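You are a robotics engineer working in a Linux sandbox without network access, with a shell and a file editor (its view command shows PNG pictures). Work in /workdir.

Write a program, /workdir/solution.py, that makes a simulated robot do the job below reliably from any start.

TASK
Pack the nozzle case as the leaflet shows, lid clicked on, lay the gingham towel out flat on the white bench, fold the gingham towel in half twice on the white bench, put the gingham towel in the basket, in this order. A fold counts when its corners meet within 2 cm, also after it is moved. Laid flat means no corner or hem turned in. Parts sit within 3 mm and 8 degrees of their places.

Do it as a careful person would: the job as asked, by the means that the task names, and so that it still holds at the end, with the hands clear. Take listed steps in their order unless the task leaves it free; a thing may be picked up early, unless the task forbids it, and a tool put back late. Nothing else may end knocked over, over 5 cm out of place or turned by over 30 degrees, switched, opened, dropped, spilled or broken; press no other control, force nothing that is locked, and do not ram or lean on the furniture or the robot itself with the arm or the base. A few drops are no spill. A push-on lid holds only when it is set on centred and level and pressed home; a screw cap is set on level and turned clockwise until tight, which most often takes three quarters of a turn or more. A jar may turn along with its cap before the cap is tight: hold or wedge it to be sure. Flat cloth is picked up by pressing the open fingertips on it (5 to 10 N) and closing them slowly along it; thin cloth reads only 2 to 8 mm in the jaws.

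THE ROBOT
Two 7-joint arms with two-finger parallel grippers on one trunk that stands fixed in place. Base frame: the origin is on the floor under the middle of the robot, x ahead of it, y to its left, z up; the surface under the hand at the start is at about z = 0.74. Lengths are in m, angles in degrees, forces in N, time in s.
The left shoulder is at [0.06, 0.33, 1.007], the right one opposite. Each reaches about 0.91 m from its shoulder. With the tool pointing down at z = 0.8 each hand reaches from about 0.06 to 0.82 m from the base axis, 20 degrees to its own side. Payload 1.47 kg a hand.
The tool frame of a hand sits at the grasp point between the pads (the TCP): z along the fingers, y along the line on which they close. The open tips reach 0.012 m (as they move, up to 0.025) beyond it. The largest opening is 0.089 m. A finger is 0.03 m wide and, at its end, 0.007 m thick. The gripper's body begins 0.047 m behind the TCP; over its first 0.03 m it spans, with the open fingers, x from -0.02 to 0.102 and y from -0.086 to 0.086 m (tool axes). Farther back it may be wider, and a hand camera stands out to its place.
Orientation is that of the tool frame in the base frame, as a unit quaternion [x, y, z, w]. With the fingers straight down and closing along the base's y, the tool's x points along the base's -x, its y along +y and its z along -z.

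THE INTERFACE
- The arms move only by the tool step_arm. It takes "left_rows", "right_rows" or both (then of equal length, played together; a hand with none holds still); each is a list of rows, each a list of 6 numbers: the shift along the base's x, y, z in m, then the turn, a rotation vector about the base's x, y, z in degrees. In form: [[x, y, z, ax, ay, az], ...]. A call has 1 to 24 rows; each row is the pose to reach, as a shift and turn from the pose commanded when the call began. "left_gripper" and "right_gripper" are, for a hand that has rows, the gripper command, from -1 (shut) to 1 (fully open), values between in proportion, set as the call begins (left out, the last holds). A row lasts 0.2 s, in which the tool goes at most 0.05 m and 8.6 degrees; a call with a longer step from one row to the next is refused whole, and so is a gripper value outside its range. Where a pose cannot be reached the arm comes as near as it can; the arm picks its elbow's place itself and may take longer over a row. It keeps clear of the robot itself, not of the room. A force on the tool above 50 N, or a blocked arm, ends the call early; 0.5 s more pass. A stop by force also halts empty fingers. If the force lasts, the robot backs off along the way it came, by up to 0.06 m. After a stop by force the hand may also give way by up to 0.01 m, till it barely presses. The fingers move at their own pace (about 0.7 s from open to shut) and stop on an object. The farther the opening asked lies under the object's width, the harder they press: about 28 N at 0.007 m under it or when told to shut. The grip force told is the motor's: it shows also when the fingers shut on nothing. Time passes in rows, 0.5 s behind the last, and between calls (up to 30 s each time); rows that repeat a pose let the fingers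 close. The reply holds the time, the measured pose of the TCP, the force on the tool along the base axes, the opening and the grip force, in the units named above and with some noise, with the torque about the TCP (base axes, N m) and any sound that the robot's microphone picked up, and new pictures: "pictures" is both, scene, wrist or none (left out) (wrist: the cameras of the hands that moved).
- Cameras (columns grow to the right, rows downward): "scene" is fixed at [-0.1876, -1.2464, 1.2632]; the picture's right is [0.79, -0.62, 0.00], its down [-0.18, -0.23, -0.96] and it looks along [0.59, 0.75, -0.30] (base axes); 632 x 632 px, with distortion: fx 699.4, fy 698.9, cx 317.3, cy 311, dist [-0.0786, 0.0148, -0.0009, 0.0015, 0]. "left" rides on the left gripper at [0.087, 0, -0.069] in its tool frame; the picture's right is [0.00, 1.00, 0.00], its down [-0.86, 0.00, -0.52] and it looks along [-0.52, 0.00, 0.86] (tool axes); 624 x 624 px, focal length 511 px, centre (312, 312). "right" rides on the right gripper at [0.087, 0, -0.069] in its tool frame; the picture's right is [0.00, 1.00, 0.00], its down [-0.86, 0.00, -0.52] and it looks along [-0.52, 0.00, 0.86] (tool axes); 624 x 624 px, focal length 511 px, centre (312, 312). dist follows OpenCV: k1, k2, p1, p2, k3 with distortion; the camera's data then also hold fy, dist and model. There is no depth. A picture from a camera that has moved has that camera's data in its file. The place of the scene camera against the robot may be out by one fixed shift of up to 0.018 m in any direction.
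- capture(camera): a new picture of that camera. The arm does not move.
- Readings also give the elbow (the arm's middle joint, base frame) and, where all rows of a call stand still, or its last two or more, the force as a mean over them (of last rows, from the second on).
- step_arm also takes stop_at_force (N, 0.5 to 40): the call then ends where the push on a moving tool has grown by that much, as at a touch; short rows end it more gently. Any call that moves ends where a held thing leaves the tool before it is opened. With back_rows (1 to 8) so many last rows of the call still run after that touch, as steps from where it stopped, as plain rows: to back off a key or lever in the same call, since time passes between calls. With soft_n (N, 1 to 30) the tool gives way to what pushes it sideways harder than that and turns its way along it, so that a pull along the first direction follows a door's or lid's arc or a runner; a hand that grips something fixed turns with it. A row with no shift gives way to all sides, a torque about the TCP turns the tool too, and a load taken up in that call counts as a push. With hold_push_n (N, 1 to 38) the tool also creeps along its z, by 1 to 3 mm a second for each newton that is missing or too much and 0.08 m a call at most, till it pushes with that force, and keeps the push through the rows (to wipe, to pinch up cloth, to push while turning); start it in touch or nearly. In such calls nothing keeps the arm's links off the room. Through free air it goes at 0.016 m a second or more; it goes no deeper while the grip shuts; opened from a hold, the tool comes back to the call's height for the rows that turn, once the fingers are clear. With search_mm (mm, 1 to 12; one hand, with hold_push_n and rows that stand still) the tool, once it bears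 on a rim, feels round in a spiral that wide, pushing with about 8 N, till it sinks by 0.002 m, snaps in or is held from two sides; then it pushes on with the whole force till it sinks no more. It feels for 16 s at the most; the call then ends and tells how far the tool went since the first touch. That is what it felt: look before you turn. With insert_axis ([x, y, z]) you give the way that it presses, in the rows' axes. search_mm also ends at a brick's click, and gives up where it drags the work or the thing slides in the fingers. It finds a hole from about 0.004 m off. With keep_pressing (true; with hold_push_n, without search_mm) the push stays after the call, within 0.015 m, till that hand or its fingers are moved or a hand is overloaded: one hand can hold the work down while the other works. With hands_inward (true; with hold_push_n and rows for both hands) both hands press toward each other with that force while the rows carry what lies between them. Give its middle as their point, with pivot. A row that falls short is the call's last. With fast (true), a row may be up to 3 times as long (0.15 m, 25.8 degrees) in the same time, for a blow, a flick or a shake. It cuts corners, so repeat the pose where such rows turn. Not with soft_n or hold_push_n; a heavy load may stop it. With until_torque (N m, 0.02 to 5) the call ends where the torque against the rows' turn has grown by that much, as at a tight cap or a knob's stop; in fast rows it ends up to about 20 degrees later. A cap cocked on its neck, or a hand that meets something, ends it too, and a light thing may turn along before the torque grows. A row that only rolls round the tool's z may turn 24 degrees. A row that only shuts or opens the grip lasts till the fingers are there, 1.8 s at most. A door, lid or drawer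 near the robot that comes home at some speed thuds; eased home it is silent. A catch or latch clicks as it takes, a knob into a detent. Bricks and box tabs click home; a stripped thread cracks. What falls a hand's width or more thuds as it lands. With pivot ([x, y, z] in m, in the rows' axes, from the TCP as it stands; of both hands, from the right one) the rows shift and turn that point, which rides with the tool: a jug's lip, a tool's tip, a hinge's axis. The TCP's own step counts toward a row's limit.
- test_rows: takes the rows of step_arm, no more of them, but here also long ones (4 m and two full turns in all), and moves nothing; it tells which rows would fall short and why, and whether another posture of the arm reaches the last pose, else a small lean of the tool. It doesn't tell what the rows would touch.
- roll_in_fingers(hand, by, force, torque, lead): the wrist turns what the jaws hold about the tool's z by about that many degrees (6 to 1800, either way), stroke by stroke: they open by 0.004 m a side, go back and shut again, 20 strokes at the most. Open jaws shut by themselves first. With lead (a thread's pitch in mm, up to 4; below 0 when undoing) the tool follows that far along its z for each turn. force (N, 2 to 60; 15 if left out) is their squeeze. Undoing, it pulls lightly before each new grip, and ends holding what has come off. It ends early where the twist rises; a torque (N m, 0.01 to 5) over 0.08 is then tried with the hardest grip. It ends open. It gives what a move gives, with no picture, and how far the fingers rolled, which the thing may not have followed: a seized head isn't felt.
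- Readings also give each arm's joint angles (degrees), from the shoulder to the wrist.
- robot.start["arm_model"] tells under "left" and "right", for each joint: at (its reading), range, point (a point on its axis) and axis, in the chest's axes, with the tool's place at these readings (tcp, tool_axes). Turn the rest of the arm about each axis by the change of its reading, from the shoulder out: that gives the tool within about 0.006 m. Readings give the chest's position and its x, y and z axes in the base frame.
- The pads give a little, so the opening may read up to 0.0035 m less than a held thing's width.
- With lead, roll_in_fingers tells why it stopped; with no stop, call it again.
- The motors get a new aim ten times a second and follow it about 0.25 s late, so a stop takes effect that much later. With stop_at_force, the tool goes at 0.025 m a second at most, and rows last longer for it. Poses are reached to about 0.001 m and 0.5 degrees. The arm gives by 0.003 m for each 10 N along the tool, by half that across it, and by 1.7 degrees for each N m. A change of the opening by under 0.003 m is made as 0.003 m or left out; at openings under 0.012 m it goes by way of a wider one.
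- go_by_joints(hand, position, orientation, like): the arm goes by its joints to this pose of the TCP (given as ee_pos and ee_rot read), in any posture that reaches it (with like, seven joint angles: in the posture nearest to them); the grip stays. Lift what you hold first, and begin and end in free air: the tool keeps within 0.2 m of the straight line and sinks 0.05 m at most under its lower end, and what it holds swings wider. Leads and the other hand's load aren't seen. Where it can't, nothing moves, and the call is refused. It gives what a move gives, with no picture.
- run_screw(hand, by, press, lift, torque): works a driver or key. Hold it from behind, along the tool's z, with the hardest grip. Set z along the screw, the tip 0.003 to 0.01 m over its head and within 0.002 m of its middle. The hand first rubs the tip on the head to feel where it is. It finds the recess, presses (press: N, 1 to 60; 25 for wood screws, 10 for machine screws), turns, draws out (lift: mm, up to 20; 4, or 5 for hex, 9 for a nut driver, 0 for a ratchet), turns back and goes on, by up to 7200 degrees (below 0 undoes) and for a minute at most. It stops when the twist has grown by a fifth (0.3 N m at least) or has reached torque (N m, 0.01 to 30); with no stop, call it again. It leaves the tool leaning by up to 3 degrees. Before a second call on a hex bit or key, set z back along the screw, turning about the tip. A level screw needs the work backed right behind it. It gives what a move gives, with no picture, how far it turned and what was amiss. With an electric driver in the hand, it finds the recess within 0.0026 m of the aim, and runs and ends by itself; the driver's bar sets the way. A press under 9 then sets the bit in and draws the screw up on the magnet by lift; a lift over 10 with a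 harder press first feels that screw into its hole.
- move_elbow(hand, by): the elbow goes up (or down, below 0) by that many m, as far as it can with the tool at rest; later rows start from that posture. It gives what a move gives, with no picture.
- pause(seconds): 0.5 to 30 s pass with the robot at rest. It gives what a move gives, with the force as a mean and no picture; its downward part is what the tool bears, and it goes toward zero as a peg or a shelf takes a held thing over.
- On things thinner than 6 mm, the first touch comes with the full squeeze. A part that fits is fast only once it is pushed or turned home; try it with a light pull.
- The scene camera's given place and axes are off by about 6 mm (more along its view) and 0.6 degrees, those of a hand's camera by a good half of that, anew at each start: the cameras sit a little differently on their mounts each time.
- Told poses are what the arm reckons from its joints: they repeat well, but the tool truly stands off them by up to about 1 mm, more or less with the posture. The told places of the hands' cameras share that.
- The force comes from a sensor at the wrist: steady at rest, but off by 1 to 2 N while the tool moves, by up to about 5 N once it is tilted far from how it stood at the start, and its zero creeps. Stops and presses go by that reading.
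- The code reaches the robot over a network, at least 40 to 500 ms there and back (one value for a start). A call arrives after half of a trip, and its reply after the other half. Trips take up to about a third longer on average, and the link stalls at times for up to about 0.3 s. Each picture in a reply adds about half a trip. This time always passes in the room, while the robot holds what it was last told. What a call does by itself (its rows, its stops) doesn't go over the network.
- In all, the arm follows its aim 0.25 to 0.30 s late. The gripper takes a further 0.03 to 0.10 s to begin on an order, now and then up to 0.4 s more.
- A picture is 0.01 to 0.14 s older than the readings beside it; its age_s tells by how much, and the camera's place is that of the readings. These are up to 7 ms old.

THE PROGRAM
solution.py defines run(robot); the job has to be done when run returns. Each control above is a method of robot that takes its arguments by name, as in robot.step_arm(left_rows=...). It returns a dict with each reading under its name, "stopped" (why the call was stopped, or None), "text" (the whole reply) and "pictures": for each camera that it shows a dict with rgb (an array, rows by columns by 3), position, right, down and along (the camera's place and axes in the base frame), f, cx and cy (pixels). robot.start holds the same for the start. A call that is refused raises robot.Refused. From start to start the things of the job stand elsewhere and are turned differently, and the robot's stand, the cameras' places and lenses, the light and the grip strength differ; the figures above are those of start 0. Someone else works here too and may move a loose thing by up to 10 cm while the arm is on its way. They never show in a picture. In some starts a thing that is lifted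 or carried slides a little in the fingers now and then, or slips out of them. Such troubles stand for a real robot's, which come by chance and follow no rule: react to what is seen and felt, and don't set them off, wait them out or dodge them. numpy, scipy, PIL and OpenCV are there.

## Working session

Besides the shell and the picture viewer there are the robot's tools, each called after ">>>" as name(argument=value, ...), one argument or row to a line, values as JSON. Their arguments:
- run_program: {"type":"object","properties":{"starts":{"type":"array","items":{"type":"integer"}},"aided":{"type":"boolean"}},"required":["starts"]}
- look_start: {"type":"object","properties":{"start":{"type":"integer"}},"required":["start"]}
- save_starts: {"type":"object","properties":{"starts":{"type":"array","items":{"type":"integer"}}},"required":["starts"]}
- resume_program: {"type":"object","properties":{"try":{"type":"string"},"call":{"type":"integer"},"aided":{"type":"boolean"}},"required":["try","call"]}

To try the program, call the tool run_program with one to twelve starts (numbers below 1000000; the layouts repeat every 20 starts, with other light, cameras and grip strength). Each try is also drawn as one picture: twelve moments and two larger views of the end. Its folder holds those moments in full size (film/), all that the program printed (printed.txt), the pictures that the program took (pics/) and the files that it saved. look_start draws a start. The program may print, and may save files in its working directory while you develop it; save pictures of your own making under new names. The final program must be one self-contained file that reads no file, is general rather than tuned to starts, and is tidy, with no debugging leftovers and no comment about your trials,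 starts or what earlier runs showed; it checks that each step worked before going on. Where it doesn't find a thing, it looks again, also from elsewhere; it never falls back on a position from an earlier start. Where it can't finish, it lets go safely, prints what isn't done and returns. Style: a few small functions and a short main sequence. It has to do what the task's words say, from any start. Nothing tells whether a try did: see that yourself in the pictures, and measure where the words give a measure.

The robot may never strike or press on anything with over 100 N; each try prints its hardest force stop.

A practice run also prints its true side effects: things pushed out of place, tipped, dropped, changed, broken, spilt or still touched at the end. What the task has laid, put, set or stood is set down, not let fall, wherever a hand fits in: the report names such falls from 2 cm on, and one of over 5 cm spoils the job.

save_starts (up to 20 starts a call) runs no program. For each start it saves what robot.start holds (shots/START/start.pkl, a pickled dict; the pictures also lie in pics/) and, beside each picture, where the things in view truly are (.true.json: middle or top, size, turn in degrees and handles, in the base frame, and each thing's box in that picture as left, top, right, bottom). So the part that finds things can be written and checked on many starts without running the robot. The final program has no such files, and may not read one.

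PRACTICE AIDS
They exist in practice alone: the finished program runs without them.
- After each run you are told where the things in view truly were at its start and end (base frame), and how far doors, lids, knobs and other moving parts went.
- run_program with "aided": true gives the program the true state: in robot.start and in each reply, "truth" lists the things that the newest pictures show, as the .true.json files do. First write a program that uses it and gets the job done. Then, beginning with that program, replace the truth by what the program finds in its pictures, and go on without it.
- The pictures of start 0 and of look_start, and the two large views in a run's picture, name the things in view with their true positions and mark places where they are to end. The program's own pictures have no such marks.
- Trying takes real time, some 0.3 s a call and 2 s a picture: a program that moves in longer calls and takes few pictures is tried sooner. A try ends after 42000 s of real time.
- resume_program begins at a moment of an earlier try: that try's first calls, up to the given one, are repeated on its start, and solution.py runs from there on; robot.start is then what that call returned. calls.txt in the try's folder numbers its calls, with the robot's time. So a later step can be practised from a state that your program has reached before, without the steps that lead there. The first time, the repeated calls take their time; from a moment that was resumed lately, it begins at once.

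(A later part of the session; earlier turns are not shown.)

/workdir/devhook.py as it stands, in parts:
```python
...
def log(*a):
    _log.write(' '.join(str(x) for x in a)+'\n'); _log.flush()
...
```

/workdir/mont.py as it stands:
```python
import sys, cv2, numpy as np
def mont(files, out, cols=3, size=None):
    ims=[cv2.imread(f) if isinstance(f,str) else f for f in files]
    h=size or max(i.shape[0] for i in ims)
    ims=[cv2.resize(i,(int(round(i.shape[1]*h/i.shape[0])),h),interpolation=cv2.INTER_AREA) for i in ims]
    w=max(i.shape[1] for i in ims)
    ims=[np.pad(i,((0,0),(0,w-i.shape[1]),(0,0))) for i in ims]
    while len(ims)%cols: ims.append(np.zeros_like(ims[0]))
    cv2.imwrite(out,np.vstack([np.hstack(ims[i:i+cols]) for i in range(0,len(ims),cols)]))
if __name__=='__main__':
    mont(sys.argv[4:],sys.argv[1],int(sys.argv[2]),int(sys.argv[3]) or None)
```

>>> run_program(
  starts=[600,602,604,605,606,607,610,612,613,614,617,618],
  aided=true,
)

```text
start 600: the program ran to its end; ended at 279 s after 138 calls; force stops 1, the hardest at 50 N; side effects: none; picture: runs/016_start600/film.png
truly, at the start (base frame, m): nozzle case middle [0.501, -0.333, 0.76], turned -76.0 degrees; large piping nozzle middle [0.403, -0.291, 0.764], turned -76.0 degrees; large piping nozzle middle [0.35, -0.348, 0.764], turned -76.0 degrees; large piping nozzle middle [0.424, -0.374, 0.764], turned -76.0 degrees; large piping nozzle middle [0.371, -0.431, 0.764], turned -76.0 degrees; small piping nozzle middle [0.34, -0.306, 0.759], turned -76.0 degrees; small piping nozzle middle [0.413, -0.332, 0.759], turned -76.0 degrees; small piping nozzle middle [0.361, -0.39, 0.759], turned -76.0 degrees; small piping nozzle middle [0.434, -0.416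, 0.759], turned -76.0 degrees; nozzle case lid middle [0.584, -0.312, 0.769], turned -76.0 degrees; gingham towel middle [0.454, 0.023, 0.762], its own corners [[0.441, 0.047, 0.741], [0.523, -0.1, 0.745], [0.374, -0.082, 0.741], [0.417, 0.193, 0.761]], 21% lying open; white bench top [0.596, 0.045, 0.74], turned -90.0 degrees; basket top [0.435, 0.471, 0.745], turned -93.0 degrees; draining tray middle [0.462, -0.342, 0.744], turned -76.0 degrees; nozzle leaflet middle [0.783, 0.086, 0.873], turned -85.0 degrees
truly, at the end (base frame, m): nozzle case middle [0.494, -0.335, 0.76], turned -75.0 degrees; large piping nozzle middle [0.395, -0.295, 0.764], turned -75.0 degrees; large piping nozzle middle [0.343, -0.354, 0.764], turned -75.0 degrees; large piping nozzle middle [0.417, -0.378, 0.764], turned -75.0 degrees; large piping nozzle middle [0.366, -0.437, 0.764], turned -75.0 degrees; small piping nozzle middle [0.332, -0.312, 0.759], turned -75.0 degrees; small piping nozzle middle [0.406, -0.337, 0.759], turned -75.0 degrees; small piping nozzle middle [0.354, -0.395, 0.759], turned -75.0 degrees; small piping nozzle middle [0.428, -0.42, 0.759], turned -75.0 degrees; nozzle case lid middle [0.576, -0.313, 0.769], turned -75.0 degrees; gingham towel middle [0.405, 0.244, 0.748], its own corners [[0.595, 0.32, 0.741], [0.504, 0.347, 0.741], [0.436, 0.046, 0.752], [0.314, 0.359, 0.741]], 44% lying open; white bench top [0.596, 0.045, 0.74], turned -90.0 degrees; basket middle [0.435, 0.471, 0.762], turned -93.0 degrees; draining tray middle [0.455, -0.346, 0.744], turned -75.0 degrees; purple t-shirt middle [0.773, 0.471, 0.776], its own corners (two of the hem, then the upper outer ends) [[0.776, 0.392, 0.745], [0.77, 0.464, 0.745], [0.874, 0.515, 0.745], [0.695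, 0.419, 0.745]], the middle of its top edge [0.801, 0.554, 0.749], 21% lying open; washing tub middle [0.783, 0.467, 0.782], turned -2.0 degrees
setback not flat

start 602: the program ran to its end; ended at 291 s after 142 calls; force stops 0; side effects: none; picture: runs/016_start602/film.png
truly, at the start (base frame, m): nozzle case middle [0.554, -0.355, 0.76], turned -86.0 degrees; large piping nozzle middle [0.465, -0.297, 0.764], turned -86.0 degrees; large piping nozzle middle [0.403, -0.344, 0.764], turned -86.0 degrees; large piping nozzle middle [0.471, -0.382, 0.764], turned -86.0 degrees; large piping nozzle middle [0.409, -0.43, 0.764], turned -86.0 degrees; small piping nozzle middle [0.4, -0.301, 0.759], turned -86.0 degrees; small piping nozzle middle [0.468, -0.34, 0.759], turned -86.0 degrees; small piping nozzle middle [0.406, -0.387, 0.759], turned -86.0 degrees; small piping nozzle middle [0.474, -0.425, 0.759], turned -86.0 degrees; nozzle case lid middle [0.639, -0.349, 0.769], turned -86.0 degrees; gingham towel middle [0.504, 0.023, 0.762], its own corners [[0.491, 0.047, 0.741], [0.573, -0.1, 0.745], [0.424, -0.082, 0.741], [0.467, 0.193, 0.761]], 21% lying open; white bench top [0.646, 0.045, 0.74], turned -90.0 degrees; draining tray middle [0.515, -0.358, 0.744], turned -86.0 degrees
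truly, at the end (base frame, m): nozzle case middle [0.546, -0.361, 0.76], turned -87.0 degrees; large piping nozzle middle [0.458, -0.301, 0.764], turned -87.0 degrees; large piping nozzle middle [0.395, -0.348, 0.764], turned -88.0 degrees; large piping nozzle middle [0.463, -0.387, 0.764], turned -87.0 degrees; large piping nozzle middle [0.4, -0.434, 0.764], turned -88.0 degrees; small piping nozzle middle [0.393, -0.305, 0.759], turned -88.0 degrees; small piping nozzle middle [0.46, -0.344, 0.759], turned -87.0 degrees; small piping nozzle middle [0.397, -0.391, 0.759], turned -88.0 degrees; small piping nozzle middle [0.465, -0.43, 0.759], turned -88.0 degrees; nozzle case lid middle [0.631, -0.366, 0.769], turned -86.0 degrees; gingham towel middle [0.505, -0.006, 0.741], its own corners [[0.351, 0.224, 0.741], [0.36, -0.247, 0.742], [0.655, -0.231, 0.742], [0.655, 0.229, 0.758]], 98% lying open; white bench top [0.646, 0.045, 0.74], turned -90.0 degrees; draining tray middle [0.506, -0.367, 0.744], turned -88.0 degrees; basket middle [0.489, 0.397, 0.762], turned -79.0 degrees; nozzle leaflet middle [0.851, 0.082, 0.873], turned -89.0 degrees; purple t-shirt middle [0.816, 0.462, 0.776], its own corners (two of the hem, then the upper outer ends) [[0.819, 0.382, 0.745], [0.813, 0.455, 0.745], [0.918, 0.505, 0.745], [0.738, 0.41, 0.745]], the middle of its top edge [0.845, 0.544, 0.749], 20% lying open
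setback not flat

start 604: the program ran to its end; ended at 206 s after 102 calls; force stops 0; side effects: none; picture: runs/016_start604/film.png
truly, at the start (base frame, m): nozzle case middle [0.503, -0.43, 0.76], turned -88.0 degrees; large piping nozzle middle [0.416, -0.369, 0.764], turned -88.0 degrees; large piping nozzle middle [0.353, -0.414, 0.764], turned -88.0 degrees; large piping nozzle middle [0.419, -0.455, 0.764], turned -88.0 degrees; large piping nozzle middle [0.356, -0.5, 0.764], turned -88.0 degrees; small piping nozzle middle [0.351, -0.371, 0.759], turned -88.0 degrees; small piping nozzle middle [0.418, -0.412, 0.759], turned -88.0 degrees; small piping nozzle middle [0.354, -0.457, 0.759], turned -88.0 degrees; small piping nozzle middle [0.421, -0.498, 0.759], turned -88.0 degrees; nozzle case lid middle [0.588, -0.427, 0.769], turned -88.0 degrees; gingham towel middle [0.454, -0.077, 0.762], its own corners [[0.441, -0.053, 0.741], [0.523, -0.2, 0.745], [0.374, -0.182, 0.741], [0.417, 0.093, 0.761]], 21% lying open; white bench top [0.596, -0.055, 0.74], turned -90.0 degrees; basket top [0.484, 0.351, 0.745], turned -87.0 degrees; draining tray middle [0.463, -0.432, 0.744], turned -88.0 degrees; nozzle leaflet middle [0.756, -0.03, 0.873], turned -81.0 degrees
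truly, at the end (base frame, m): nozzle case middle [0.503, -0.43, 0.76], turned -88.0 degrees; large piping nozzle middle [0.416, -0.369, 0.764], turned -88.0 degrees; large piping nozzle middle [0.353, -0.414, 0.764], turned -88.0 degrees; nozzle case lid middle [0.588, -0.427, 0.769], turned -88.0 degrees; gingham towel middle [0.433, 0.02, 0.743], its own corners [[0.316, 0.259, 0.741], [0.257, -0.194, 0.745], [0.57, -0.22, 0.741], [0.603, 0.233, 0.755]], 93% lying open; white bench top [0.596, -0.055, 0.74], turned -90.0 degrees; basket top [0.484, 0.351, 0.745], turned -87.0 degrees; basket middle [0.484, 0.351, 0.762], turned -87.0 degrees; nozzle leaflet middle [0.756, -0.03, 0.873], turned -81.0 degrees; purple t-shirt middle [0.794, 0.382, 0.776], its own corners (two of the hem, then the upper outer ends) [[0.801, 0.303, 0.745], [0.792, 0.375, 0.745], [0.893, 0.431, 0.745], [0.719, 0.326, 0.745]], the middle of its top edge [0.818, 0.466, 0.749], 20% lying open; draining tray middle [0.463, -0.432, 0.744], turned -88.0 degrees; washing tub middle [0.804, 0.379, 0.782], turned 0.0 degrees
setback not flat

start 605: the program ran to its end; ended at 188 s after 100 calls; force stops 0; side effects: none; picture: runs/016_start605/film.png
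truly, at the start (base frame, m): nozzle case middle [0.551, -0.38, 0.76], turned -90.0 degrees; large piping nozzle middle [0.466, -0.315, 0.764], turned -90.0 degrees; large piping nozzle middle [0.401, -0.358, 0.764], turned -90.0 degrees; large piping nozzle middle [0.466, -0.401, 0.764], turned -90.0 degrees; large piping nozzle middle [0.401, -0.444, 0.764], turned -90.0 degrees; small piping nozzle middle [0.401, -0.315, 0.759], turned -90.0 degrees; small piping nozzle middle [0.466, -0.358, 0.759], turned -90.0 degrees; small piping nozzle middle [0.401, -0.401, 0.759], turned -90.0 degrees; small piping nozzle middle [0.466, -0.444, 0.759], turned -90.0 degrees; nozzle case lid middle [0.636, -0.38, 0.769], turned -90.0 degrees; gingham towel middle [0.504, -0.027, 0.762], its own corners [[0.491, -0.002, 0.741], [0.573, -0.15, 0.745], [0.424, -0.132, 0.741], [0.467, 0.143, 0.761]], 21% lying open; white bench top [0.646, -0.005, 0.74], turned -90.0 degrees; draining tray middle [0.511, -0.38, 0.744], turned -90.0 degrees
truly, at the end (base frame, m): nozzle case middle [0.551, -0.38, 0.76], turned -90.0 degrees; large piping nozzle middle [0.466, -0.315, 0.764], turned -90.0 degrees; large piping nozzle middle [0.401, -0.358, 0.764], turned -90.0 degrees; large piping nozzle middle [0.466, -0.401, 0.764], turned -90.0 degrees; large piping nozzle middle [0.401, -0.444, 0.764], turned -90.0 degrees; small piping nozzle middle [0.401, -0.315, 0.759], turned -90.0 degrees; small piping nozzle middle [0.466, -0.358, 0.759], turned -90.0 degrees; small piping nozzle middle [0.401, -0.401, 0.759], turned -90.0 degrees; small piping nozzle middle [0.466, -0.444, 0.759], turned -90.0 degrees; nozzle case lid middle [0.636, -0.38, 0.769], turned -90.0 degrees;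 gingham towel middle [0.478, 0.09, 0.743], its own corners [[0.334, 0.297, 0.741], [0.325, -0.126, 0.747], [0.617, -0.146, 0.741], [0.645, 0.305, 0.753]], 91% lying open; white bench top [0.646, -0.005, 0.74], turned -90.0 degrees; basket top [0.498, 0.42, 0.745], turned -88.0 degrees; basket middle [0.498, 0.42, 0.762], turned -88.0 degrees; nozzle leaflet middle [0.816, -0.026, 0.873], turned -82.0 degrees; purple t-shirt middle [0.833, 0.437, 0.776], its own corners (two of the hem, then the upper outer ends) [[0.841, 0.358, 0.745], [0.831, 0.43, 0.745], [0.932, 0.487, 0.745], [0.759, 0.38, 0.745]], the middle of its top edge [0.856, 0.521, 0.749], 20% lying open
setback not flat

start 606: the program ran to its end; ended at 250 s after 115 calls; force stops 1, the hardest at 62 N; side effects: none; picture: runs/016_start606/film.png
truly, at the start (base frame, m): nozzle case middle [0.503, -0.208, 0.76], turned -94.0 degrees; large piping nozzle middle [0.423, -0.138, 0.764], turned -94.0 degrees; large piping nozzle middle [0.355, -0.177, 0.764], turned -94.0 degrees; large piping nozzle middle [0.417, -0.224, 0.764], turned -94.0 degrees; large piping nozzle middle [0.35, -0.263, 0.764], turned -94.0 degrees; small piping nozzle middle [0.358, -0.134, 0.759], turned -94.0 degrees; small piping nozzle middle [0.42, -0.181, 0.759], turned -94.0 degrees; small piping nozzle middle [0.352, -0.22, 0.759], turned -94.0 degrees; small piping nozzle middle [0.415, -0.267, 0.759], turned -94.0 degrees; nozzle case lid middle [0.588, -0.213, 0.769], turned -94.0 degrees; gingham towel middle [0.454, 0.123, 0.762], its own corners [[0.441, 0.147, 0.741], [0.523, 0.0, 0.745], [0.374, 0.018, 0.741], [0.417, 0.293, 0.761]], 21% lying open; white bench top [0.596, 0.145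, 0.74], turned -90.0 degrees; basket top [0.476, 0.564, 0.745], turned -90.0 degrees; draining tray middle [0.464, -0.205, 0.744], turned -94.0 degrees; nozzle leaflet middle [0.773, 0.165, 0.873], turned -100.0 degrees
truly, at the end (base frame, m): nozzle case middle [0.561, -0.208, 0.76], turned -97.0 degrees; large piping nozzle middle [0.469, -0.205, 0.764], turned -97.0 degrees; large piping nozzle middle [0.399, -0.241, 0.764], turned -96.0 degrees; small piping nozzle middle [0.465, -0.247, 0.759], turned -97.0 degrees; nozzle case lid middle [0.654, -0.207, 0.769], turned -97.0 degrees; gingham towel middle [0.496, 0.075, 0.744], its own corners [[0.583, 0.304, 0.757], [0.64, -0.105, 0.786], [0.43, -0.087, 0.747], [0.353, 0.275, 0.741]], 79% lying open; white bench top [0.596, 0.145, 0.74], turned -90.0 degrees; basket top [0.476, 0.564, 0.745], turned -90.0 degrees; draining tray middle [0.526, -0.191, 0.744], turned -98.0 degrees; nozzle leaflet middle [0.773, 0.165, 0.873], turned -100.0 degrees; basket middle [0.476, 0.564, 0.762], turned -90.0 degrees; purple t-shirt middle [0.787, 0.565, 0.776], its own corners (two of the hem, then the upper outer ends) [[0.798, 0.486, 0.745], [0.785, 0.558, 0.745], [0.884, 0.618, 0.745], [0.714, 0.506, 0.745]], the middle of its top edge [0.807, 0.65, 0.749], 21% lying open; washing tub middle [0.798, 0.562, 0.782], turned 3.0 degrees
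setback not flat

start 607: the program ran to its end; ended at 132 s after 78 calls; force stops 0; side effects: none; picture: runs/016_start607/film.png
truly, at the start (base frame, m): nozzle case middle [0.501, -0.234, 0.76], turned -92.0 degrees; large piping nozzle middle [0.418, -0.167, 0.764], turned -92.0 degrees; large piping nozzle middle [0.352, -0.208, 0.764], turned -92.0 degrees; large piping nozzle middle [0.415, -0.253, 0.764], turned -92.0 degrees; large piping nozzle middle [0.349, -0.294, 0.764], turned -92.0 degrees; small piping nozzle middle [0.353, -0.165, 0.759], turned -92.0 degrees; small piping nozzle middle [0.417, -0.21, 0.759], turned -92.0 degrees; small piping nozzle middle [0.35, -0.251, 0.759], turned -92.0 degrees; small piping nozzle middle [0.414, -0.296, 0.759], turned -92.0 degrees; nozzle case lid middle [0.586, -0.237, 0.769], turned -92.0 degrees; gingham towel middle [0.454, 0.123, 0.762], its own corners [[0.441, 0.148, 0.741], [0.523, 0.0, 0.745], [0.374, 0.018, 0.741], [0.417, 0.293, 0.761]], 21% lying open; white bench top [0.596, 0.145, 0.74], turned -90.0 degrees; draining tray middle [0.461, -0.233, 0.744], turned -92.0 degrees; nozzle leaflet middle [0.778, 0.161, 0.873], turned -90.0 degrees
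truly, at the end (base frame, m): nozzle case middle [0.501, -0.234, 0.76], turned -92.0 degrees; large piping nozzle middle [0.419, -0.167, 0.764], turned -92.0 degrees; large piping nozzle middle [0.352, -0.208, 0.764], turned -92.0 degrees; large piping nozzle middle [0.415, -0.253, 0.764], turned -92.0 degrees; large piping nozzle middle [0.349, -0.294, 0.764], turned -92.0 degrees; small piping nozzle middle [0.353, -0.165, 0.759], turned -92.0 degrees; small piping nozzle middle [0.417, -0.21, 0.759], turned -92.0 degrees; small piping nozzle middle [0.35, -0.251, 0.759], turned -92.0 degrees; small piping nozzle middle [0.414, -0.296, 0.759], turned -92.0 degrees; nozzle case lid middle [0.586, -0.237, 0.769], turned -92.0 degrees; gingham towel middle [0.482, 0.055, 0.744], its own corners [[0.323, 0.286, 0.741], [0.382, -0.168, 0.752], [0.601, -0.134, 0.765], [0.633, 0.273, 0.756]], 86% lying open; basket top [0.471, 0.506, 0.745], turned -98.0 degrees; draining tray middle [0.461, -0.233, 0.744], turned -92.0 degrees; basket middle [0.471, 0.506, 0.762], turned -98.0 degrees
setback not flat

start 610: the program ran to its end; ended at 231 s after 104 calls; force stops 0; side effects: none; picture: runs/016_start610/film.png
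truly, at the start (base frame, m): nozzle case middle [0.554, -0.278, 0.76], turned -92.0 degrees; large piping nozzle middle [0.472, -0.21, 0.764], turned -92.0 degrees; large piping nozzle middle [0.405, -0.25, 0.764], turned -92.0 degrees; large piping nozzle middle [0.468, -0.296, 0.764], turned -92.0 degrees; large piping nozzle middle [0.401, -0.336, 0.764], turned -92.0 degrees; small piping nozzle middle [0.407, -0.207, 0.759], turned -92.0 degrees; small piping nozzle middle [0.47, -0.253, 0.759], turned -92.0 degrees; small piping nozzle middle [0.403, -0.293, 0.759], turned -92.0 degrees; small piping nozzle middle [0.466, -0.339, 0.759], turned -92.0 degrees; nozzle case lid middle [0.639, -0.281, 0.769], turned -92.0 degrees; gingham towel middle [0.504, 0.073, 0.762], its own corners [[0.491, 0.097, 0.741], [0.573, -0.05, 0.745], [0.424, -0.032, 0.741], [0.467, 0.243, 0.761]], 21% lying open; white bench top [0.646, 0.095, 0.74], turned -90.0 degrees; draining tray middle [0.514, -0.276, 0.744], turned -92.0 degrees; nozzle leaflet middle [0.805, 0.079, 0.873], turned -83.0 degrees; basket middle [0.479, 0.448, 0.762], turned -85.0 degrees
truly, at the end (base frame, m): nozzle case middle [0.6, -0.285, 0.76], turned -98.0 degrees; large piping nozzle middle [0.528, -0.208, 0.764], turned -99.0 degrees; large piping nozzle middle [0.457, -0.241, 0.764], turned -99.0 degrees; large piping nozzle middle [0.514, -0.293, 0.764], turned -99.0 degrees; large piping nozzle middle [0.443, -0.326, 0.764], turned -99.0 degrees; small piping nozzle middle [0.464, -0.198, 0.759], turned -99.0 degrees; small piping nozzle middle [0.521, -0.251, 0.759], turned -99.0 degrees; small piping nozzle middle [0.45, -0.283, 0.759], turned -99.0 degrees; small piping nozzle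 middle [0.507, -0.336, 0.759], turned -98.0 degrees; nozzle case lid middle [0.686, -0.298, 0.769], turned -99.0 degrees; gingham towel middle [0.487, 0.08, 0.741], its own corners [[0.325, 0.312, 0.741], [0.337, -0.157, 0.751], [0.643, -0.154, 0.75], [0.633, 0.314, 0.756]], 99% lying open; white bench top [0.646, 0.095, 0.74], turned -90.0 degrees; basket middle [0.478, 0.449, 0.762], turned -85.0 degrees; draining tray middle [0.56, -0.279, 0.744], turned -98.0 degrees
setback not flat

start 612: the program ran to its end; ended at 196 s after 99 calls; force stops 0; side effects: nz towel is still touched; picture: runs/016_start612/film.png
truly, at the start (base frame, m): nozzle case middle [0.605, -0.347, 0.76], turned -91.0 degrees; large piping nozzle middle [0.521, -0.281, 0.764], turned -91.0 degrees; large piping nozzle middle [0.455, -0.323, 0.764], turned -91.0 degrees; large piping nozzle middle [0.52, -0.367, 0.764], turned -91.0 degrees; large piping nozzle middle [0.454, -0.409, 0.764], turned -91.0 degrees; small piping nozzle middle [0.456, -0.28, 0.759], turned -91.0 degrees; small piping nozzle middle [0.52, -0.324, 0.759], turned -91.0 degrees; small piping nozzle middle [0.455, -0.366, 0.759], turned -91.0 degrees; small piping nozzle middle [0.519, -0.41, 0.759], turned -91.0 degrees; nozzle case lid middle [0.69, -0.348, 0.769], turned -91.0 degrees; gingham towel middle [0.554, -0.027, 0.762], its own corners [[0.541, -0.003, 0.741], [0.623, -0.15, 0.745], [0.474, -0.132, 0.741], [0.517, 0.143, 0.761]], 21% lying open; white bench top [0.696, -0.005, 0.74], turned -90.0 degrees; basket middle [0.534, 0.402, 0.762], turned -83.0 degrees; draining tray middle [0.565, -0.346, 0.744], turned -91.0 degrees; nozzle leaflet middle [0.863, -0.004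, 0.873], turned -85.0 degrees
truly, at the end (base frame, m): nozzle case middle [0.605, -0.347, 0.76], turned -91.0 degrees; large piping nozzle middle [0.521, -0.281, 0.764], turned -91.0 degrees; large piping nozzle middle [0.455, -0.323, 0.764], turned -91.0 degrees; large piping nozzle middle [0.52, -0.367, 0.764], turned -91.0 degrees; large piping nozzle middle [0.454, -0.409, 0.764], turned -91.0 degrees; small piping nozzle middle [0.456, -0.28, 0.759], turned -91.0 degrees; small piping nozzle middle [0.52, -0.324, 0.759], turned -91.0 degrees; small piping nozzle middle [0.455, -0.366, 0.759], turned -91.0 degrees; small piping nozzle middle [0.519, -0.41, 0.759], turned -91.0 degrees; nozzle case lid middle [0.69, -0.348, 0.769], turned -91.0 degrees; gingham towel middle [0.516, 0.028, 0.743], its own corners [[0.617, -0.12, 0.741], [0.633, -0.109, 0.743], [0.633, 0.169, 0.741], [0.635, 0.16, 0.741]], 45% lying open; white bench top [0.696, -0.005, 0.74], turned -90.0 degrees; nozzle leaflet middle [0.863, -0.004, 0.873], turned -85.0 degrees; draining tray middle [0.565, -0.346, 0.744], turned -91.0 degrees; basket middle [0.534, 0.402, 0.762], turned -83.0 degrees
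setback missed the towel

start 613: the program ran to its end; ended at 278 s after 130 calls; force stops 0; side effects: none; picture: runs/016_start613/film.png
truly, at the start (base frame, m): nozzle case middle [0.453, -0.385, 0.76], turned -93.0 degrees; large piping nozzle middle [0.372, -0.316, 0.764], turned -93.0 degrees; large piping nozzle middle [0.305, -0.355, 0.764], turned -93.0 degrees; large piping nozzle middle [0.367, -0.402, 0.764], turned -93.0 degrees; large piping nozzle middle [0.3, -0.441, 0.764], turned -93.0 degrees; small piping nozzle middle [0.307, -0.312, 0.759], turned -93.0 degrees; small piping nozzle middle [0.37, -0.359, 0.759], turned -93.0 degrees; small piping nozzle middle [0.302, -0.398, 0.759], turned -93.0 degrees; small piping nozzle middle [0.365, -0.445, 0.759], turned -93.0 degrees; nozzle case lid middle [0.538, -0.39, 0.769], turned -93.0 degrees; gingham towel middle [0.404, -0.027, 0.762], its own corners [[0.391, -0.002, 0.741], [0.473, -0.15, 0.745], [0.324, -0.132, 0.741], [0.367, 0.143, 0.761]], 21% lying open; white bench top [0.546, -0.005, 0.74], turned -90.0 degrees; basket top [0.399, 0.371, 0.745], turned -89.0 degrees; draining tray middle [0.413, -0.383, 0.744], turned -93.0 degrees; nozzle leaflet middle [0.716, -0.041, 0.873], turned -84.0 degrees
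truly, at the end (base frame, m): nozzle case middle [0.482, -0.383, 0.76], turned -94.0 degrees; large piping nozzle middle [0.403, -0.312, 0.764], turned -95.0 degrees; large piping nozzle middle [0.335, -0.349, 0.764], turned -95.0 degrees; large piping nozzle middle [0.396, -0.397, 0.764], turned -95.0 degrees; large piping nozzle middle [0.328, -0.435, 0.764], turned -94.0 degrees; small piping nozzle middle [0.338, -0.306, 0.759], turned -94.0 degrees; small piping nozzle middle [0.4, -0.355, 0.759], turned -94.0 degrees; small piping nozzle middle [0.331, -0.392, 0.759], turned -95.0 degrees; small piping nozzle middle [0.392, -0.44, 0.759], turned -94.0 degrees; nozzle case lid middle [0.567, -0.39, 0.769], turned -95.0 degrees; gingham towel middle [0.354, -0.055, 0.744], its own corners [[0.227, 0.197, 0.748], [0.213, -0.231, 0.741], [0.465, -0.296, 0.756], [0.506, 0.131, 0.754]], 86% lying open; white bench top [0.546, -0.005, 0.74], turned -90.0 degrees; basket top [0.399, 0.371, 0.745], turned -89.0 degrees; basket middle [0.399, 0.371, 0.762], turned -89.0 degrees; draining tray middle [0.441, -0.38, 0.744], turned -94.0 degrees
setback not flat

start 614: the program ran to its end; ended at 250 s after 129 calls; force stops 0; side effects: none; picture: runs/016_start614/film.png
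truly, at the start (base frame, m): nozzle case middle [0.651, -0.28, 0.76], turned -90.0 degrees; large piping nozzle middle [0.566, -0.216, 0.764], turned -90.0 degrees; large piping nozzle middle [0.501, -0.259, 0.764], turned -90.0 degrees; large piping nozzle middle [0.566, -0.302, 0.764], turned -90.0 degrees; large piping nozzle middle [0.501, -0.345, 0.764], turned -90.0 degrees; small piping nozzle middle [0.501, -0.216, 0.759], turned -90.0 degrees; small piping nozzle middle [0.566, -0.259, 0.759], turned -90.0 degrees; small piping nozzle middle [0.501, -0.302, 0.759], turned -90.0 degrees; small piping nozzle middle [0.566, -0.345, 0.759], turned -90.0 degrees; nozzle case lid middle [0.736, -0.28, 0.769], turned -90.0 degrees; gingham towel middle [0.604, 0.073, 0.762], its own corners [[0.591, 0.097, 0.741], [0.673, -0.05, 0.745], [0.524, -0.032, 0.741], [0.567, 0.243, 0.761]], 21% lying open; white bench top [0.746, 0.095, 0.74], turned -90.0 degrees; draining tray middle [0.611, -0.28, 0.744], turned -90.0 degrees
truly, at the end (base frame, m): nozzle case middle [0.651, -0.28, 0.76], turned -90.0 degrees; large piping nozzle middle [0.566, -0.216, 0.764], turned -90.0 degrees; large piping nozzle middle [0.501, -0.259, 0.764], turned -90.0 degrees; large piping nozzle middle [0.566, -0.302, 0.764], turned -90.0 degrees; large piping nozzle middle [0.501, -0.345, 0.764], turned -90.0 degrees; small piping nozzle middle [0.501, -0.216, 0.759], turned -90.0 degrees; small piping nozzle middle [0.566, -0.259, 0.759], turned -90.0 degrees; small piping nozzle middle [0.501, -0.302, 0.759], turned -90.0 degrees; small piping nozzle middle [0.566, -0.345, 0.759], turned -90.0 degrees; nozzle case lid middle [0.736, -0.28, 0.769], turned -90.0 degrees; gingham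 towel middle [0.615, 0.502, 0.761], its own corners [[0.669, 0.462, 0.746], [0.684, 0.419, 0.746], [0.721, 0.519, 0.746], [0.712, 0.553, 0.757]], 26% lying open; basket top [0.591, 0.497, 0.745], turned -88.0 degrees; draining tray middle [0.611, -0.28, 0.744], turned -90.0 degrees; basket middle [0.591, 0.497, 0.762], turned -88.0 degrees
done 249.8

start 617: the program ran to its end; ended at 195 s after 98 calls; force stops 0; side effects: none; picture: runs/016_start617/film.png
truly, at the start (base frame, m): nozzle case middle [0.552, -0.269, 0.76], turned -89.0 degrees; large piping nozzle middle [0.466, -0.206, 0.764], turned -89.0 degrees; large piping nozzle middle [0.402, -0.25, 0.764], turned -89.0 degrees; large piping nozzle middle [0.467, -0.292, 0.764], turned -89.0 degrees; large piping nozzle middle [0.403, -0.336, 0.764], turned -89.0 degrees; small piping nozzle middle [0.401, -0.207, 0.759], turned -89.0 degrees; small piping nozzle middle [0.467, -0.249, 0.759], turned -89.0 degrees; small piping nozzle middle [0.402, -0.293, 0.759], turned -89.0 degrees; small piping nozzle middle [0.468, -0.335, 0.759], turned -89.0 degrees; nozzle case lid middle [0.637, -0.268, 0.769], turned -89.0 degrees; gingham towel middle [0.504, 0.073, 0.762], its own corners [[0.491, 0.097, 0.741], [0.573, -0.05, 0.745], [0.424, -0.032, 0.741], [0.467, 0.243, 0.761]], 21% lying open; white bench top [0.646, 0.095, 0.74], turned -90.0 degrees; basket top [0.499, 0.455, 0.745], turned -88.0 degrees; draining tray middle [0.512, -0.27, 0.744], turned -89.0 degrees; nozzle leaflet middle [0.86, 0.108, 0.873], turned -93.0 degrees
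truly, at the end (base frame, m): nozzle case middle [0.552, -0.27, 0.76], turned -89.0 degrees; large piping nozzle middle [0.466, -0.207, 0.764], turned -89.0 degrees; large piping nozzle middle [0.402, -0.25, 0.764], turned -89.0 degrees; large piping nozzle middle [0.467, -0.293, 0.764], turned -89.0 degrees; large piping nozzle middle [0.403, -0.336, 0.764], turned -89.0 degrees; small piping nozzle middle [0.402, -0.207, 0.759], turned -89.0 degrees; small piping nozzle middle [0.467, -0.25, 0.759], turned -89.0 degrees; small piping nozzle middle [0.402, -0.293, 0.759], turned -89.0 degrees; small piping nozzle middle [0.468, -0.336, 0.759], turned -89.0 degrees; nozzle case lid middle [0.635, -0.269, 0.769], turned -89.0 degrees; gingham towel middle [0.473, 0.001, 0.743], its own corners [[0.292, 0.214, 0.739], [0.337, -0.177, 0.743], [0.651, -0.172, 0.751], [0.603, 0.235, 0.752]], 86% lying open; basket top [0.499, 0.455, 0.745], turned -88.0 degrees; draining tray middle [0.512, -0.271, 0.744], turned -90.0 degrees; basket middle [0.499, 0.455, 0.762], turned -88.0 degrees; nozzle leaflet middle [0.86, 0.108, 0.873], turned -93.0 degrees; purple t-shirt middle [0.807, 0.52, 0.776], its own corners (two of the hem, then the upper outer ends) [[0.81, 0.441, 0.745], [0.804, 0.514, 0.745], [0.908, 0.565, 0.745], [0.729, 0.469, 0.745]], the middle of its top edge [0.835, 0.604, 0.749], 20% lying open
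setback not flat

start 618: the program ran to its end; ended at 259 s after 134 calls; force stops 0; side effects: none; picture: runs/016_start618/film.png
truly, at the start (base frame, m): nozzle case middle [0.45, -0.24, 0.76], turned -89.0 degrees; large piping nozzle middle [0.365, -0.176, 0.764], turned -89.0 degrees; large piping nozzle middle [0.3, -0.22, 0.764], turned -89.0 degrees; large piping nozzle middle [0.366, -0.262, 0.764], turned -89.0 degrees; large piping nozzle middle [0.301, -0.306, 0.764], turned -89.0 degrees; small piping nozzle middle [0.3, -0.177, 0.759], turned -89.0 degrees; small piping nozzle middle [0.365, -0.219, 0.759], turned -89.0 degrees; small piping nozzle middle [0.301, -0.263, 0.759], turned -89.0 degrees; small piping nozzle middle [0.366, -0.305, 0.759], turned -89.0 degrees; nozzle case lid middle [0.535, -0.239, 0.769], turned -89.0 degrees; gingham towel middle [0.404, 0.123, 0.762], its own corners [[0.391, 0.147, 0.741], [0.473, 0.0, 0.745], [0.324, 0.018, 0.741], [0.367, 0.293, 0.761]], 21% lying open; white bench top [0.546, 0.145, 0.74], turned -90.0 degrees; basket top [0.413, 0.528, 0.745], turned -89.0 degrees; draining tray middle [0.41, -0.24, 0.744], turned -89.0 degrees; nozzle leaflet middle [0.714, 0.114, 0.873], turned -99.0 degrees; basket middle [0.413, 0.528, 0.762], turned -89.0 degrees
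truly, at the end (base frame, m): nozzle case middle [0.45, -0.24, 0.76], turned -89.0 degrees; large piping nozzle middle [0.365, -0.176, 0.764], turned -89.0 degrees; large piping nozzle middle [0.3, -0.22, 0.764], turned -89.0 degrees; large piping nozzle middle [0.366, -0.262, 0.764], turned -89.0 degrees; large piping nozzle middle [0.301, -0.306, 0.764], turned -89.0 degrees; small piping nozzle middle [0.3, -0.177, 0.759], turned -89.0 degrees; small piping nozzle middle [0.365, -0.219, 0.759], turned -89.0 degrees; small piping nozzle middle [0.301, -0.263, 0.759], turned -89.0 degrees; small piping nozzle middle [0.366, -0.305, 0.759], turned -89.0 degrees; nozzle case lid middle [0.535, -0.239, 0.769], turned -89.0 degrees; gingham towel middle [0.447, 0.44, 0.759], its own corners [[0.335, 0.474, 0.746], [0.487, 0.253, 0.741], [0.423, 0.304, 0.741], [0.515, 0.585, 0.754]], 36% lying open; white bench top [0.546, 0.145, 0.74], turned -90.0 degrees; basket top [0.413, 0.528, 0.745], turned -89.0 degrees; draining tray middle [0.41, -0.24, 0.744], turned -89.0 degrees; basket middle [0.413, 0.528, 0.762], turned -89.0 degrees; purple t-shirt middle [0.733, 0.594, 0.776], its own corners (two of the hem, then the upper outer ends) [[0.74, 0.515, 0.745], [0.731, 0.587, 0.745], [0.832, 0.643, 0.745], [0.658, 0.539, 0.745]], the middle of its top edge [0.757, 0.678, 0.749], 20% lying open
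done 258.8
```

```bash
cd /workdir && python3 sumcloth.py 016 | cut -c1-200; grep -h "MISS" runs/016_start*/log.txt | cut -c1-70 | sort | uniq -c
```

```text
600 s1.6/2.4 g371 
   spreadf1 [457 252 429 318] [3 24 6 6] 0.896 T[422 253 458 311] z29 s9.2/4.8 g437 
   spreadf-1 [458 303 468 314] [7 5 8 1] 0.985 T[456 305 468 316] z14 s2.4/2.8 g448 
   spreadn-1 [468 296 475 307] [7 5 10 4] 0.998 T[464 306 471 311] z15 STOP:(left hand): the force on the tool passed its limit  
   spreadmiss [432 308 460 311] [11 5 11 4] 0.955 T[429 312 463 313] z17 s3.2/8.0 g440 
   spreadn1 [461 306 471 316] [5 4 11 3] 0.997 T[457 310 477 310] z15 
   wiped [457 272 440 308] [6 7 20 9] 0.944 T[455 277 431 310] z17 s2.4/3.2 g480 SETBACK not flat END max336 z36
602 s1.6/2.7 g371 
   spreadf1 [466 295 442 318] [2 8 5 5] 0.936 T[439 293 469 314] z27 s2.7/2.4 g452 
   spreadn1 [467 302 473 313] [4 9 5 3] 0.995 T[470 306 472 309] z15 
   spreadmiss [458 314 399 312] [6 8 8 11] 0.884 T[389 302 461 310] z28 s2.4/2.4 g451 
   spreadf1 [462 303 479 309] [5 6 3 5] 0.984 T[465 302 472 303] z17 s2.7/2.0 g452 
   spreadn1 [470 300 483 309] [5 8 4 2] 0.997 T[467 298 477 306] z16 
   wiped [425 308 408 310] [3 1 15 4] 0.870 T[417 281 422 308] z38 s2.4/9.2 g415 SETBACK not flat END max560 z18
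604 s1.6/2.3 g371 
   spreadf1 [444 271 400 311] [3 9 16 6] 0.867 T[401 264 445 306] z31 s2.3/1.6 g454 
   spreadn1 [470 309 471 311] [4 1 5 3] 0.993 T[467 314 471 307] z18 
   wiped [449 309 461 307] [10 2 7 1] 0.934 T[454 314 456 288] z28 
   spreadmiss [449 309 462 307] [10 2 7 1] 0.936 T[454 314 456 288] z28 
   spreadmiss [450 309 461 306] [10 2 8 1] 0.936 T[454 314 456 288] z28 
   spreadmiss [449 310 461 305] [10 2 7 1] 0.936 T[454 314 456 288] z28 SETBACK not flat END max550 z28
605 s1.6/4.0 g371 
   spreadf1 [465 298 406 312] [5 9 6 6] 0.899 T[407 302 467 309] z31 s2.4/1.6 g465 
   spreadn1 [474 309 471 308] [5 1 5 3] 0.992 T[467 315 473 305] z17 
   wiped [422 288 454 313] [5 5 7 4] 0.908 T[452 292 423 311] z27 
   spreadmiss [423 286 455 314] [6 6 7 3] 0.908 T[452 292 423 311] z27 
   spreadmiss [424 287 456 313] [9 6 7 3] 0.911 T[452 292 423 311] z27 
   spreadmiss [424 287 455 313] [7 5 7 3] 0.910 T[452 292 423 311] z27 SETBACK not flat END max537 z27
606 s1.6/2.9 g371 
   spreadf1 [420 294 400 312] [3 21 2 2] 0.858 T[367 283 410 307] z41 s0.0/2.9 
   spreadmiss [441 295 413 310] [5 15 3 2] 0.888 T[366 276 419 304] z38 s2.4/16.8 g479 STOP: (right hand): the force on the tool passed its limi 
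   spreadmiss [355 103 319 296] [3 8 36 2] 0.410 T[336 297 192 282] z48 s3.2/4.0 g481 
   spreadf1 [433 287 495 31] [15 23 18 21] 0.541 T[334 259 402 245] z40 s10.8/2.4 g417 
   spreadf1 [412 267 445 258] [20 28 8 3] 0.801 T[370 214 413 232] z47 
   spreadmiss [412 268 444 258] [20 27 9 4] 0.801 T[370 214 413 232] z47 SETBACK not flat END max478 z47
607 s1.7/2.3 g370 
   spreadf1 [458 248 420 314] [2 16 15 4] 0.886 T[408 222 457 310] z32 
   spreadmiss [459 248 419 314] [2 16 15 4] 0.887 T[408 222 457 310] z32 
   spreadmiss [458 247 419 314] [2 16 17 4] 0.886 T[408 222 457 310] z32 
   spreadmiss [457 248 419 315] [2 16 15 4] 0.886 T[408 222 457 310] z32 
   spreadmiss [458 248 419 314] [2 16 15 4] 0.887 T[408 222 457 310] z32 
   spreadmiss [459 247 420 314] [2 16 16 4] 0.886 T[408 222 457 310] z32 SETBACK not flat END max507 z32
610 s1.7/3.2 g370 
   spreadf1 [474 304 402 315] [2 5 2 5] 0.891 T[374 280 466 312] z43 s2.3/0.0 
   spreadmiss [470 303 411 308] [5 5 4 4] 0.904 T[366 294 468 304] z29 s2.3/0.0 
   spreadmiss [466 305 417 309] [5 5 5 3] 0.917 T[370 299 467 305] z24 s2.3/0.0 
   spreadmiss [463 301 420 309] [4 9 5 4] 0.920 T[373 297 462 305] z24 s2.3/0.0 
   spreadmiss [458 299 420 308] [4 11 5 3] 0.915 T[374 294 457 304] z24 s3.6/0.0 
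   spreadmiss [464 302 421 309] [3 7 5 3] 0.918 T[373 299 462 305] z25 s2.3/1.7 g460 SETBACK not flat END max564 z16
612 s1.9/2.4 g372 
   spreadf1 [466 290 415 317] [3 9 2 7] 0.894 T[412 285 469 312] z31 s2.4/2.4 g453 
   spreadn1 [464 310 464 311] [5 11 5 3] 0.998 T[464 310 473 306] z17 
   wiped [473 306 472 316] [4 4 5 1] 1.000 T[468 313 473 314] z13 s2.4/2.9 d[2 0 1 1] 
   fold1 [318 236 309 233] [3 1 10 5] 0.509 T[-12, -318, 0][5, -314, 2] z15 s2.9/4.3 SETBACK missed the towel END max289 z20
613 s1.6/2.7 g371 
   spreadf1 [467 292 440 314] [3 7 7 5] 0.936 T[438 288 472 310] z28 s2.7/6.7 g461 
   spreadn1 [474 290 471 313] [3 11 4 2] 0.991 T[468 308 470 308] z17 
   wiped [404 286 445 302] [11 12 14 3] 0.879 T[444 299 401 306] z30 s2.7/0.0 
   spreadmiss [415 286 439 305] [3 12 13 13] 0.891 T[436 299 410 298] z30 s2.7/0.0 
   spreadmiss [416 286 433 294] [3 12 12 22] 0.888 T[422 300 413 286] z30 s2.4/5.7 g432 
   spreadf1 [471 252 451 261] [23 6 20 1] 0.868 T[442 238 442 245] z32 s10.5/6.5 g442 SETBACK not flat END max548 z26
614 s1.7/2.8 g371 
   spreadf1 [467 289 417 317] [4 9 5 6] 0.908 T[416 294 470 313] z30 s2.5/3.6 g452 
   spreadn1 [462 300 472 313] [5 10 5 3] 0.991 T[472 306 465 308] z17 
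   wiped [471 302 467 318] [3 3 6 1] 0.987 T[463 309 473 314] z15 s2.8/2.5 d[4 -2 1 3] 
   fold1 [317 226 314 234] [4 2 8 6] 0.504 T[12, -303, 1][8, -311, -9] z15 s4.5/4.5 d[16 17 -21 -18] 
   fold2 [231 156 230 160] [8 4 4 5] 0.254 T[[16 3] [10 7] [-28 1] [2 -10]] max43 z20 s10.9 d[-14 -14 -13 -14] END max137 z57
617 s1.5/2.4 g370 
   spreadf1 [462 309 408 315] [5 8 8 7] 0.911 T[407 309 464 311] z30 s2.4/2.7 g449 
   spreadn1 [464 307 473 312] [5 7 6 3] 0.994 T[468 312 465 308] z16 
   wiped [407 323 432 316] [4 4 3 5] 0.882 T[409 314 393 311] z31 
   spreadmiss [409 322 433 315] [3 4 2 5] 0.882 T[409 314 393 311] z31 
   spreadmiss [407 322 433 315] [3 4 2 5] 0.881 T[409 314 393 311] z31 
   spreadmiss [407 323 433 315] [3 4 2 5] 0.882 T[409 314 393 311] z31 SETBACK not flat END max527 z31
618 s1.4/1.4 g370 
   spreadf1 [466 289 398 248] [3 4 8 6] 0.798 T[458 313 468 310] z17 s2.5/2.5 g447 
   spreadn1 [458 307 438 312] [4 11 9 1] 0.964 T[473 310 470 311] z15 
   wiped [455 309 455 300] [6 8 12 5] 0.968 T[466 314 456 313] z14 s3.2/2.9 d[4 7 8 4] 
   fold1 [309 233 311 235] [2 5 7 2] 0.506 T[0, 315, -13][-5, 316, 1] z16 s3.6/4.3 d[-17 0 19 18] 
   fold2 [236 155 279 140] [21 1 4 30] 0.308 T[[-6 -86] [74 64] [-59 86] [-10 -65]] max180 z37 s4.3 d[-13 -10 -14 -15] END max333 z61
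      1 MISS a pose was out of reach
      8 MISS missed the towel
     20 MISS something is in the way
      1 MISS stopped in row 14 (right hand): the force on the tool passed its 
      1 MISS stopped in row 7 (left hand): the force on the tool passed its li
```

```bash
cd /workdir && cat > t_over.py <<'E'
import sys,glob,cv2,numpy as np
from mont import mont
# out, first(after start), count, dirs
fs=[]; a,n=int(sys.argv[2]),int(sys.argv[3])
for d in sys.argv[4:]:
    L=open(f'runs/{d}/log.txt').read().split('\n'); F=[]; last=None
    for l in L:
        if l.startswith('LOOK'): last=l.split()[1]
        if l.startswith('STATE'): F.append((last,l.split()[1]))
    ims=[]
    for f,t in F[a:a+n]:
        im=cv2.imread(f'runs/{d}/{f}.png')[20:440,20:604].copy(); cv2.putText(im,d[-3:]+' '+t,(5,412),0,0.8,(255,0,0),2); ims.append(im)
    fs+=ims+[np.zeros((420,584,3),np.uint8)]*(n-len(ims))
mont(fs,sys.argv[1],n*(4//n if n<3 else 1) if n!=3 else 3,330)
E
python3 t_over.py v/a.png 1 4 016_start600 016_start602 016_start604 016_start605 016_start617; python3 t_over.py v/b.png 1 2 016_start606 016_start607 016_start610 016_start613 016_start612 016_start618; sed -n '/STATE spreadn1/,/STATE wiped/p' runs/016_start605/log.txt | cut -c1-260; grep -B3 -m2 "MISS" runs/016_start607/log.txt | cut -c1-260
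```

```text
STATE spreadn1 [474, 309, 471, 308] [5, 1, 5, 3] 0.992
    92.1 l[0.6195, 0.1657, 0.8165]y92 F[-0.2, 0.2, 0.0] o0.0 e[0.26, 0.3, 1.23] r[0.6267, -0.1245, 0.8153]y271 F[0.3, -0.4, 0.0] o0.0 e[0.3, -0.36, 1.18] w0.000  
    94.7 l[0.6178, 0.1662, 0.7691]y92 F[-0.1, 0.1, 0.0] o0.0 e[0.27, 0.3, 1.21] r[0.6259, -0.125, 0.7704]y272 F[0.3, -0.3, 0.1] o0.0 e[0.31, -0.36, 1.16]  {'stop_at_force': 4} 
    95.9 r[0.6279, -0.1241, 0.7648]y272 F[-1.1, -0.9, 9.2] o0.0 e[0.31, -0.36, 1.16]  {'hold_push_n': 9, 'keep_pressing': True} 
    97.2 l[0.6175, 0.1662, 0.7661]y92 F[-0.5, 0.3, 1.5] o0.0 e[0.28, 0.3, 1.21]  {'hold_push_n': 3} 
    99.2 l[0.6161, 0.2394, 0.7661]y91 F[0.0, -5.9, 3.5] o0.0 e[0.27, 0.33, 1.22]  {'hold_push_n': 3} 
    100.5 l[0.6165, 0.2395, 0.7661]y91 F[-1.7, -5.9, 9.4] o0.0 e[0.27, 0.33, 1.22]  {'hold_push_n': 9, 'keep_pressing': True} 
    101.7 r[0.6265, -0.1223, 0.7648]y272 F[0.4, 2.9, 3.7] o0.0 e[0.31, -0.36, 1.16]  {'hold_push_n': 3} 
    103.8 r[0.6284, -0.2029, 0.765]y272 F[0.3, 2.3, 3.4] o0.0 e[0.3, -0.4, 1.18]  {'hold_push_n': 3} 
    104.8 r[0.6293, -0.2029, 0.7649]y272 F[-1.5, 1.3, 8.1] o0.0 e[0.3, -0.4, 1.17]  {'hold_push_n': 9} 
    106.0 l[0.6151, 0.2472, 0.8338]y91 F[-0.2, 0.3, -0.2] o0.0 e[0.24, 0.33, 1.24] r[0.6269, -0.2051, 0.8347]y272 F[0.0, -0.2, -0.3] o0.0 e[0.27, -0.39, 1.21]   
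    108.8 l[0.333, 0.1586, 0.8171]y91 F[-0.2, 0.3, 0.0] o0.0 e[0.04, 0.31, 1.3] r[0.3405, -0.1354, 0.8156]y272 F[0.0, -0.1, -0.1] o0.0 e[0.12, -0.39, 1.29] w0.000  
    111.5 l[0.3323, 0.159, 0.7687]y91 F[-0.3, 0.3, -0.2] o0.0 e[0.09, 0.3, 1.3] r[0.3391, -0.1348, 0.7699]y271 F[0.1, -0.2, 0.0] o0.0 e[0.12, -0.31, 1.3]  {'stop_at_force': 4} 
    112.7 r[0.3392, -0.1351, 0.7639]y271 F[-11.1, -10.1, 30.8] o0.0 e[0.13, -0.32, 1.3]  {'hold_push_n': 9, 'keep_pressing': True} 
    114.2 l[0.3322, 0.1585, 0.7661]y91 F[-0.1, 0.0, 1.9] o0.0 e[0.1, 0.3, 1.3]  {'hold_push_n': 3} 
    116.4 l[0.3301, 0.2366, 0.766]y91 F[0.0, -0.7, 3.0] o0.0 e[0.07, 0.31, 1.3]  {'hold_push_n': 3} 
    118.1 l[0.3308, 0.2364, 0.7658]y91 F[-2.6, 0.3, 12.3] o0.0 e[0.07, 0.31, 1.3]  {'hold_push_n': 9, 'keep_pressing': True} 
    119.3 r[0.3389, -0.1354, 0.7643]y271 F[0.2, -0.1, -0.2] o0.0 e[0.13, -0.32, 1.3]  {'hold_push_n': 3} 
    121.4 r[0.3419, -0.2128, 0.7639]y271 F[0.0, 1.6, 3.3] o0.0 e[0.08, -0.28, 1.3]  {'hold_push_n': 3} 
    122.5 r[0.342, -0.2129, 0.7639]y271 F[-7.2, -1.0, 18.6] o0.0 e[0.08, -0.28, 1.3]  {'hold_push_n': 9} 
    123.6 l[0.3277, 0.2369, 0.8359]y92 F[-0.5, 0.3, -0.3] o0.0 e[-0.02, 0.32, 1.29] r[0.3407, -0.2133, 0.8373]y272 F[0.0, -0.4, -0.1] o0.0 e[-0.03, -0.25, 1.28]   
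    127.0 l[0.3639, 0.0076, 1.1962]y180 F[-0.4, 0.2, -0.1] o88.8 e[-0.09, 0.23, 1.24] r[0.4126, -0.4537, 0.9197]y180 F[-0.5, -0.5, -0.1] o88.8 e[0.07, -0.24, 1.29] w0.089  
LOOK 006_left_overview t= 127.8 real=1056 mountq 0.89
     TRUE towel [[0.334, 0.297, 0.741], [0.325, -0.126, 0.747], [0.617, -0.146, 0.741], [0.645, 0.305, 0.753]] top 0.767 open 0.91
STATE wiped [422, 288, 454, 313] [5, 5, 7, 4] 0.908
  > corner_shift ( [ 0.3831 -0.17  ] -127.4715) = [-0.0012 -0.001 ]
    64.5 l[0.3343, 0.2742, 0.8162]y98 F[0.4, 0.0, 0.3] o39.6 e[0.02, 0.39, 1.29] r[0.3899, -0.1604, 0.8164]y278 F[0.3, -0.2, -0.2] o39.6 e[0.1, -0.32, 1.3]   
    65.8 l[0.3349, 0.2744, 0.8076]y98 F[0.3, -0.3, 0.3] o39.6 e[0.03, 0.39, 1.3] r[0.3904, -0.1602, 0.8078]y278 F[0.2, -0.2, 1.2] o39.6 e[0.1, -0.31, 1.3]  {'stop_at_force': 4} STOP stopped in row 4 (right hand): the force on the tool changed by as much as was
MISS something is in the way
--
  > corner_shift ( [ 0.3838 -0.1701] -127.4879) = [-0.0016 -0.0024]
    77.2 l[0.3347, 0.275, 0.8166]y98 F[0.6, -0.5, 0.1] o40.3 e[0.02, 0.39, 1.3] r[0.3903, -0.1612, 0.8164]y278 F[0.3, 0.2, -0.2] o39.9 e[0.1, -0.32, 1.3]   
    78.5 l[0.3349, 0.2736, 0.8084]y98 F[0.4, -0.3, 0.5] o40.3 e[0.02, 0.38, 1.3] r[0.3898, -0.1612, 0.8078]y278 F[-0.4, 0.0, 1.4] o39.9 e[0.1, -0.32, 1.3]  {'stop_at_force': 4} STOP stopped in row 4 (right hand): the force on the tool changed by as much as was
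MISS something is in the way
```

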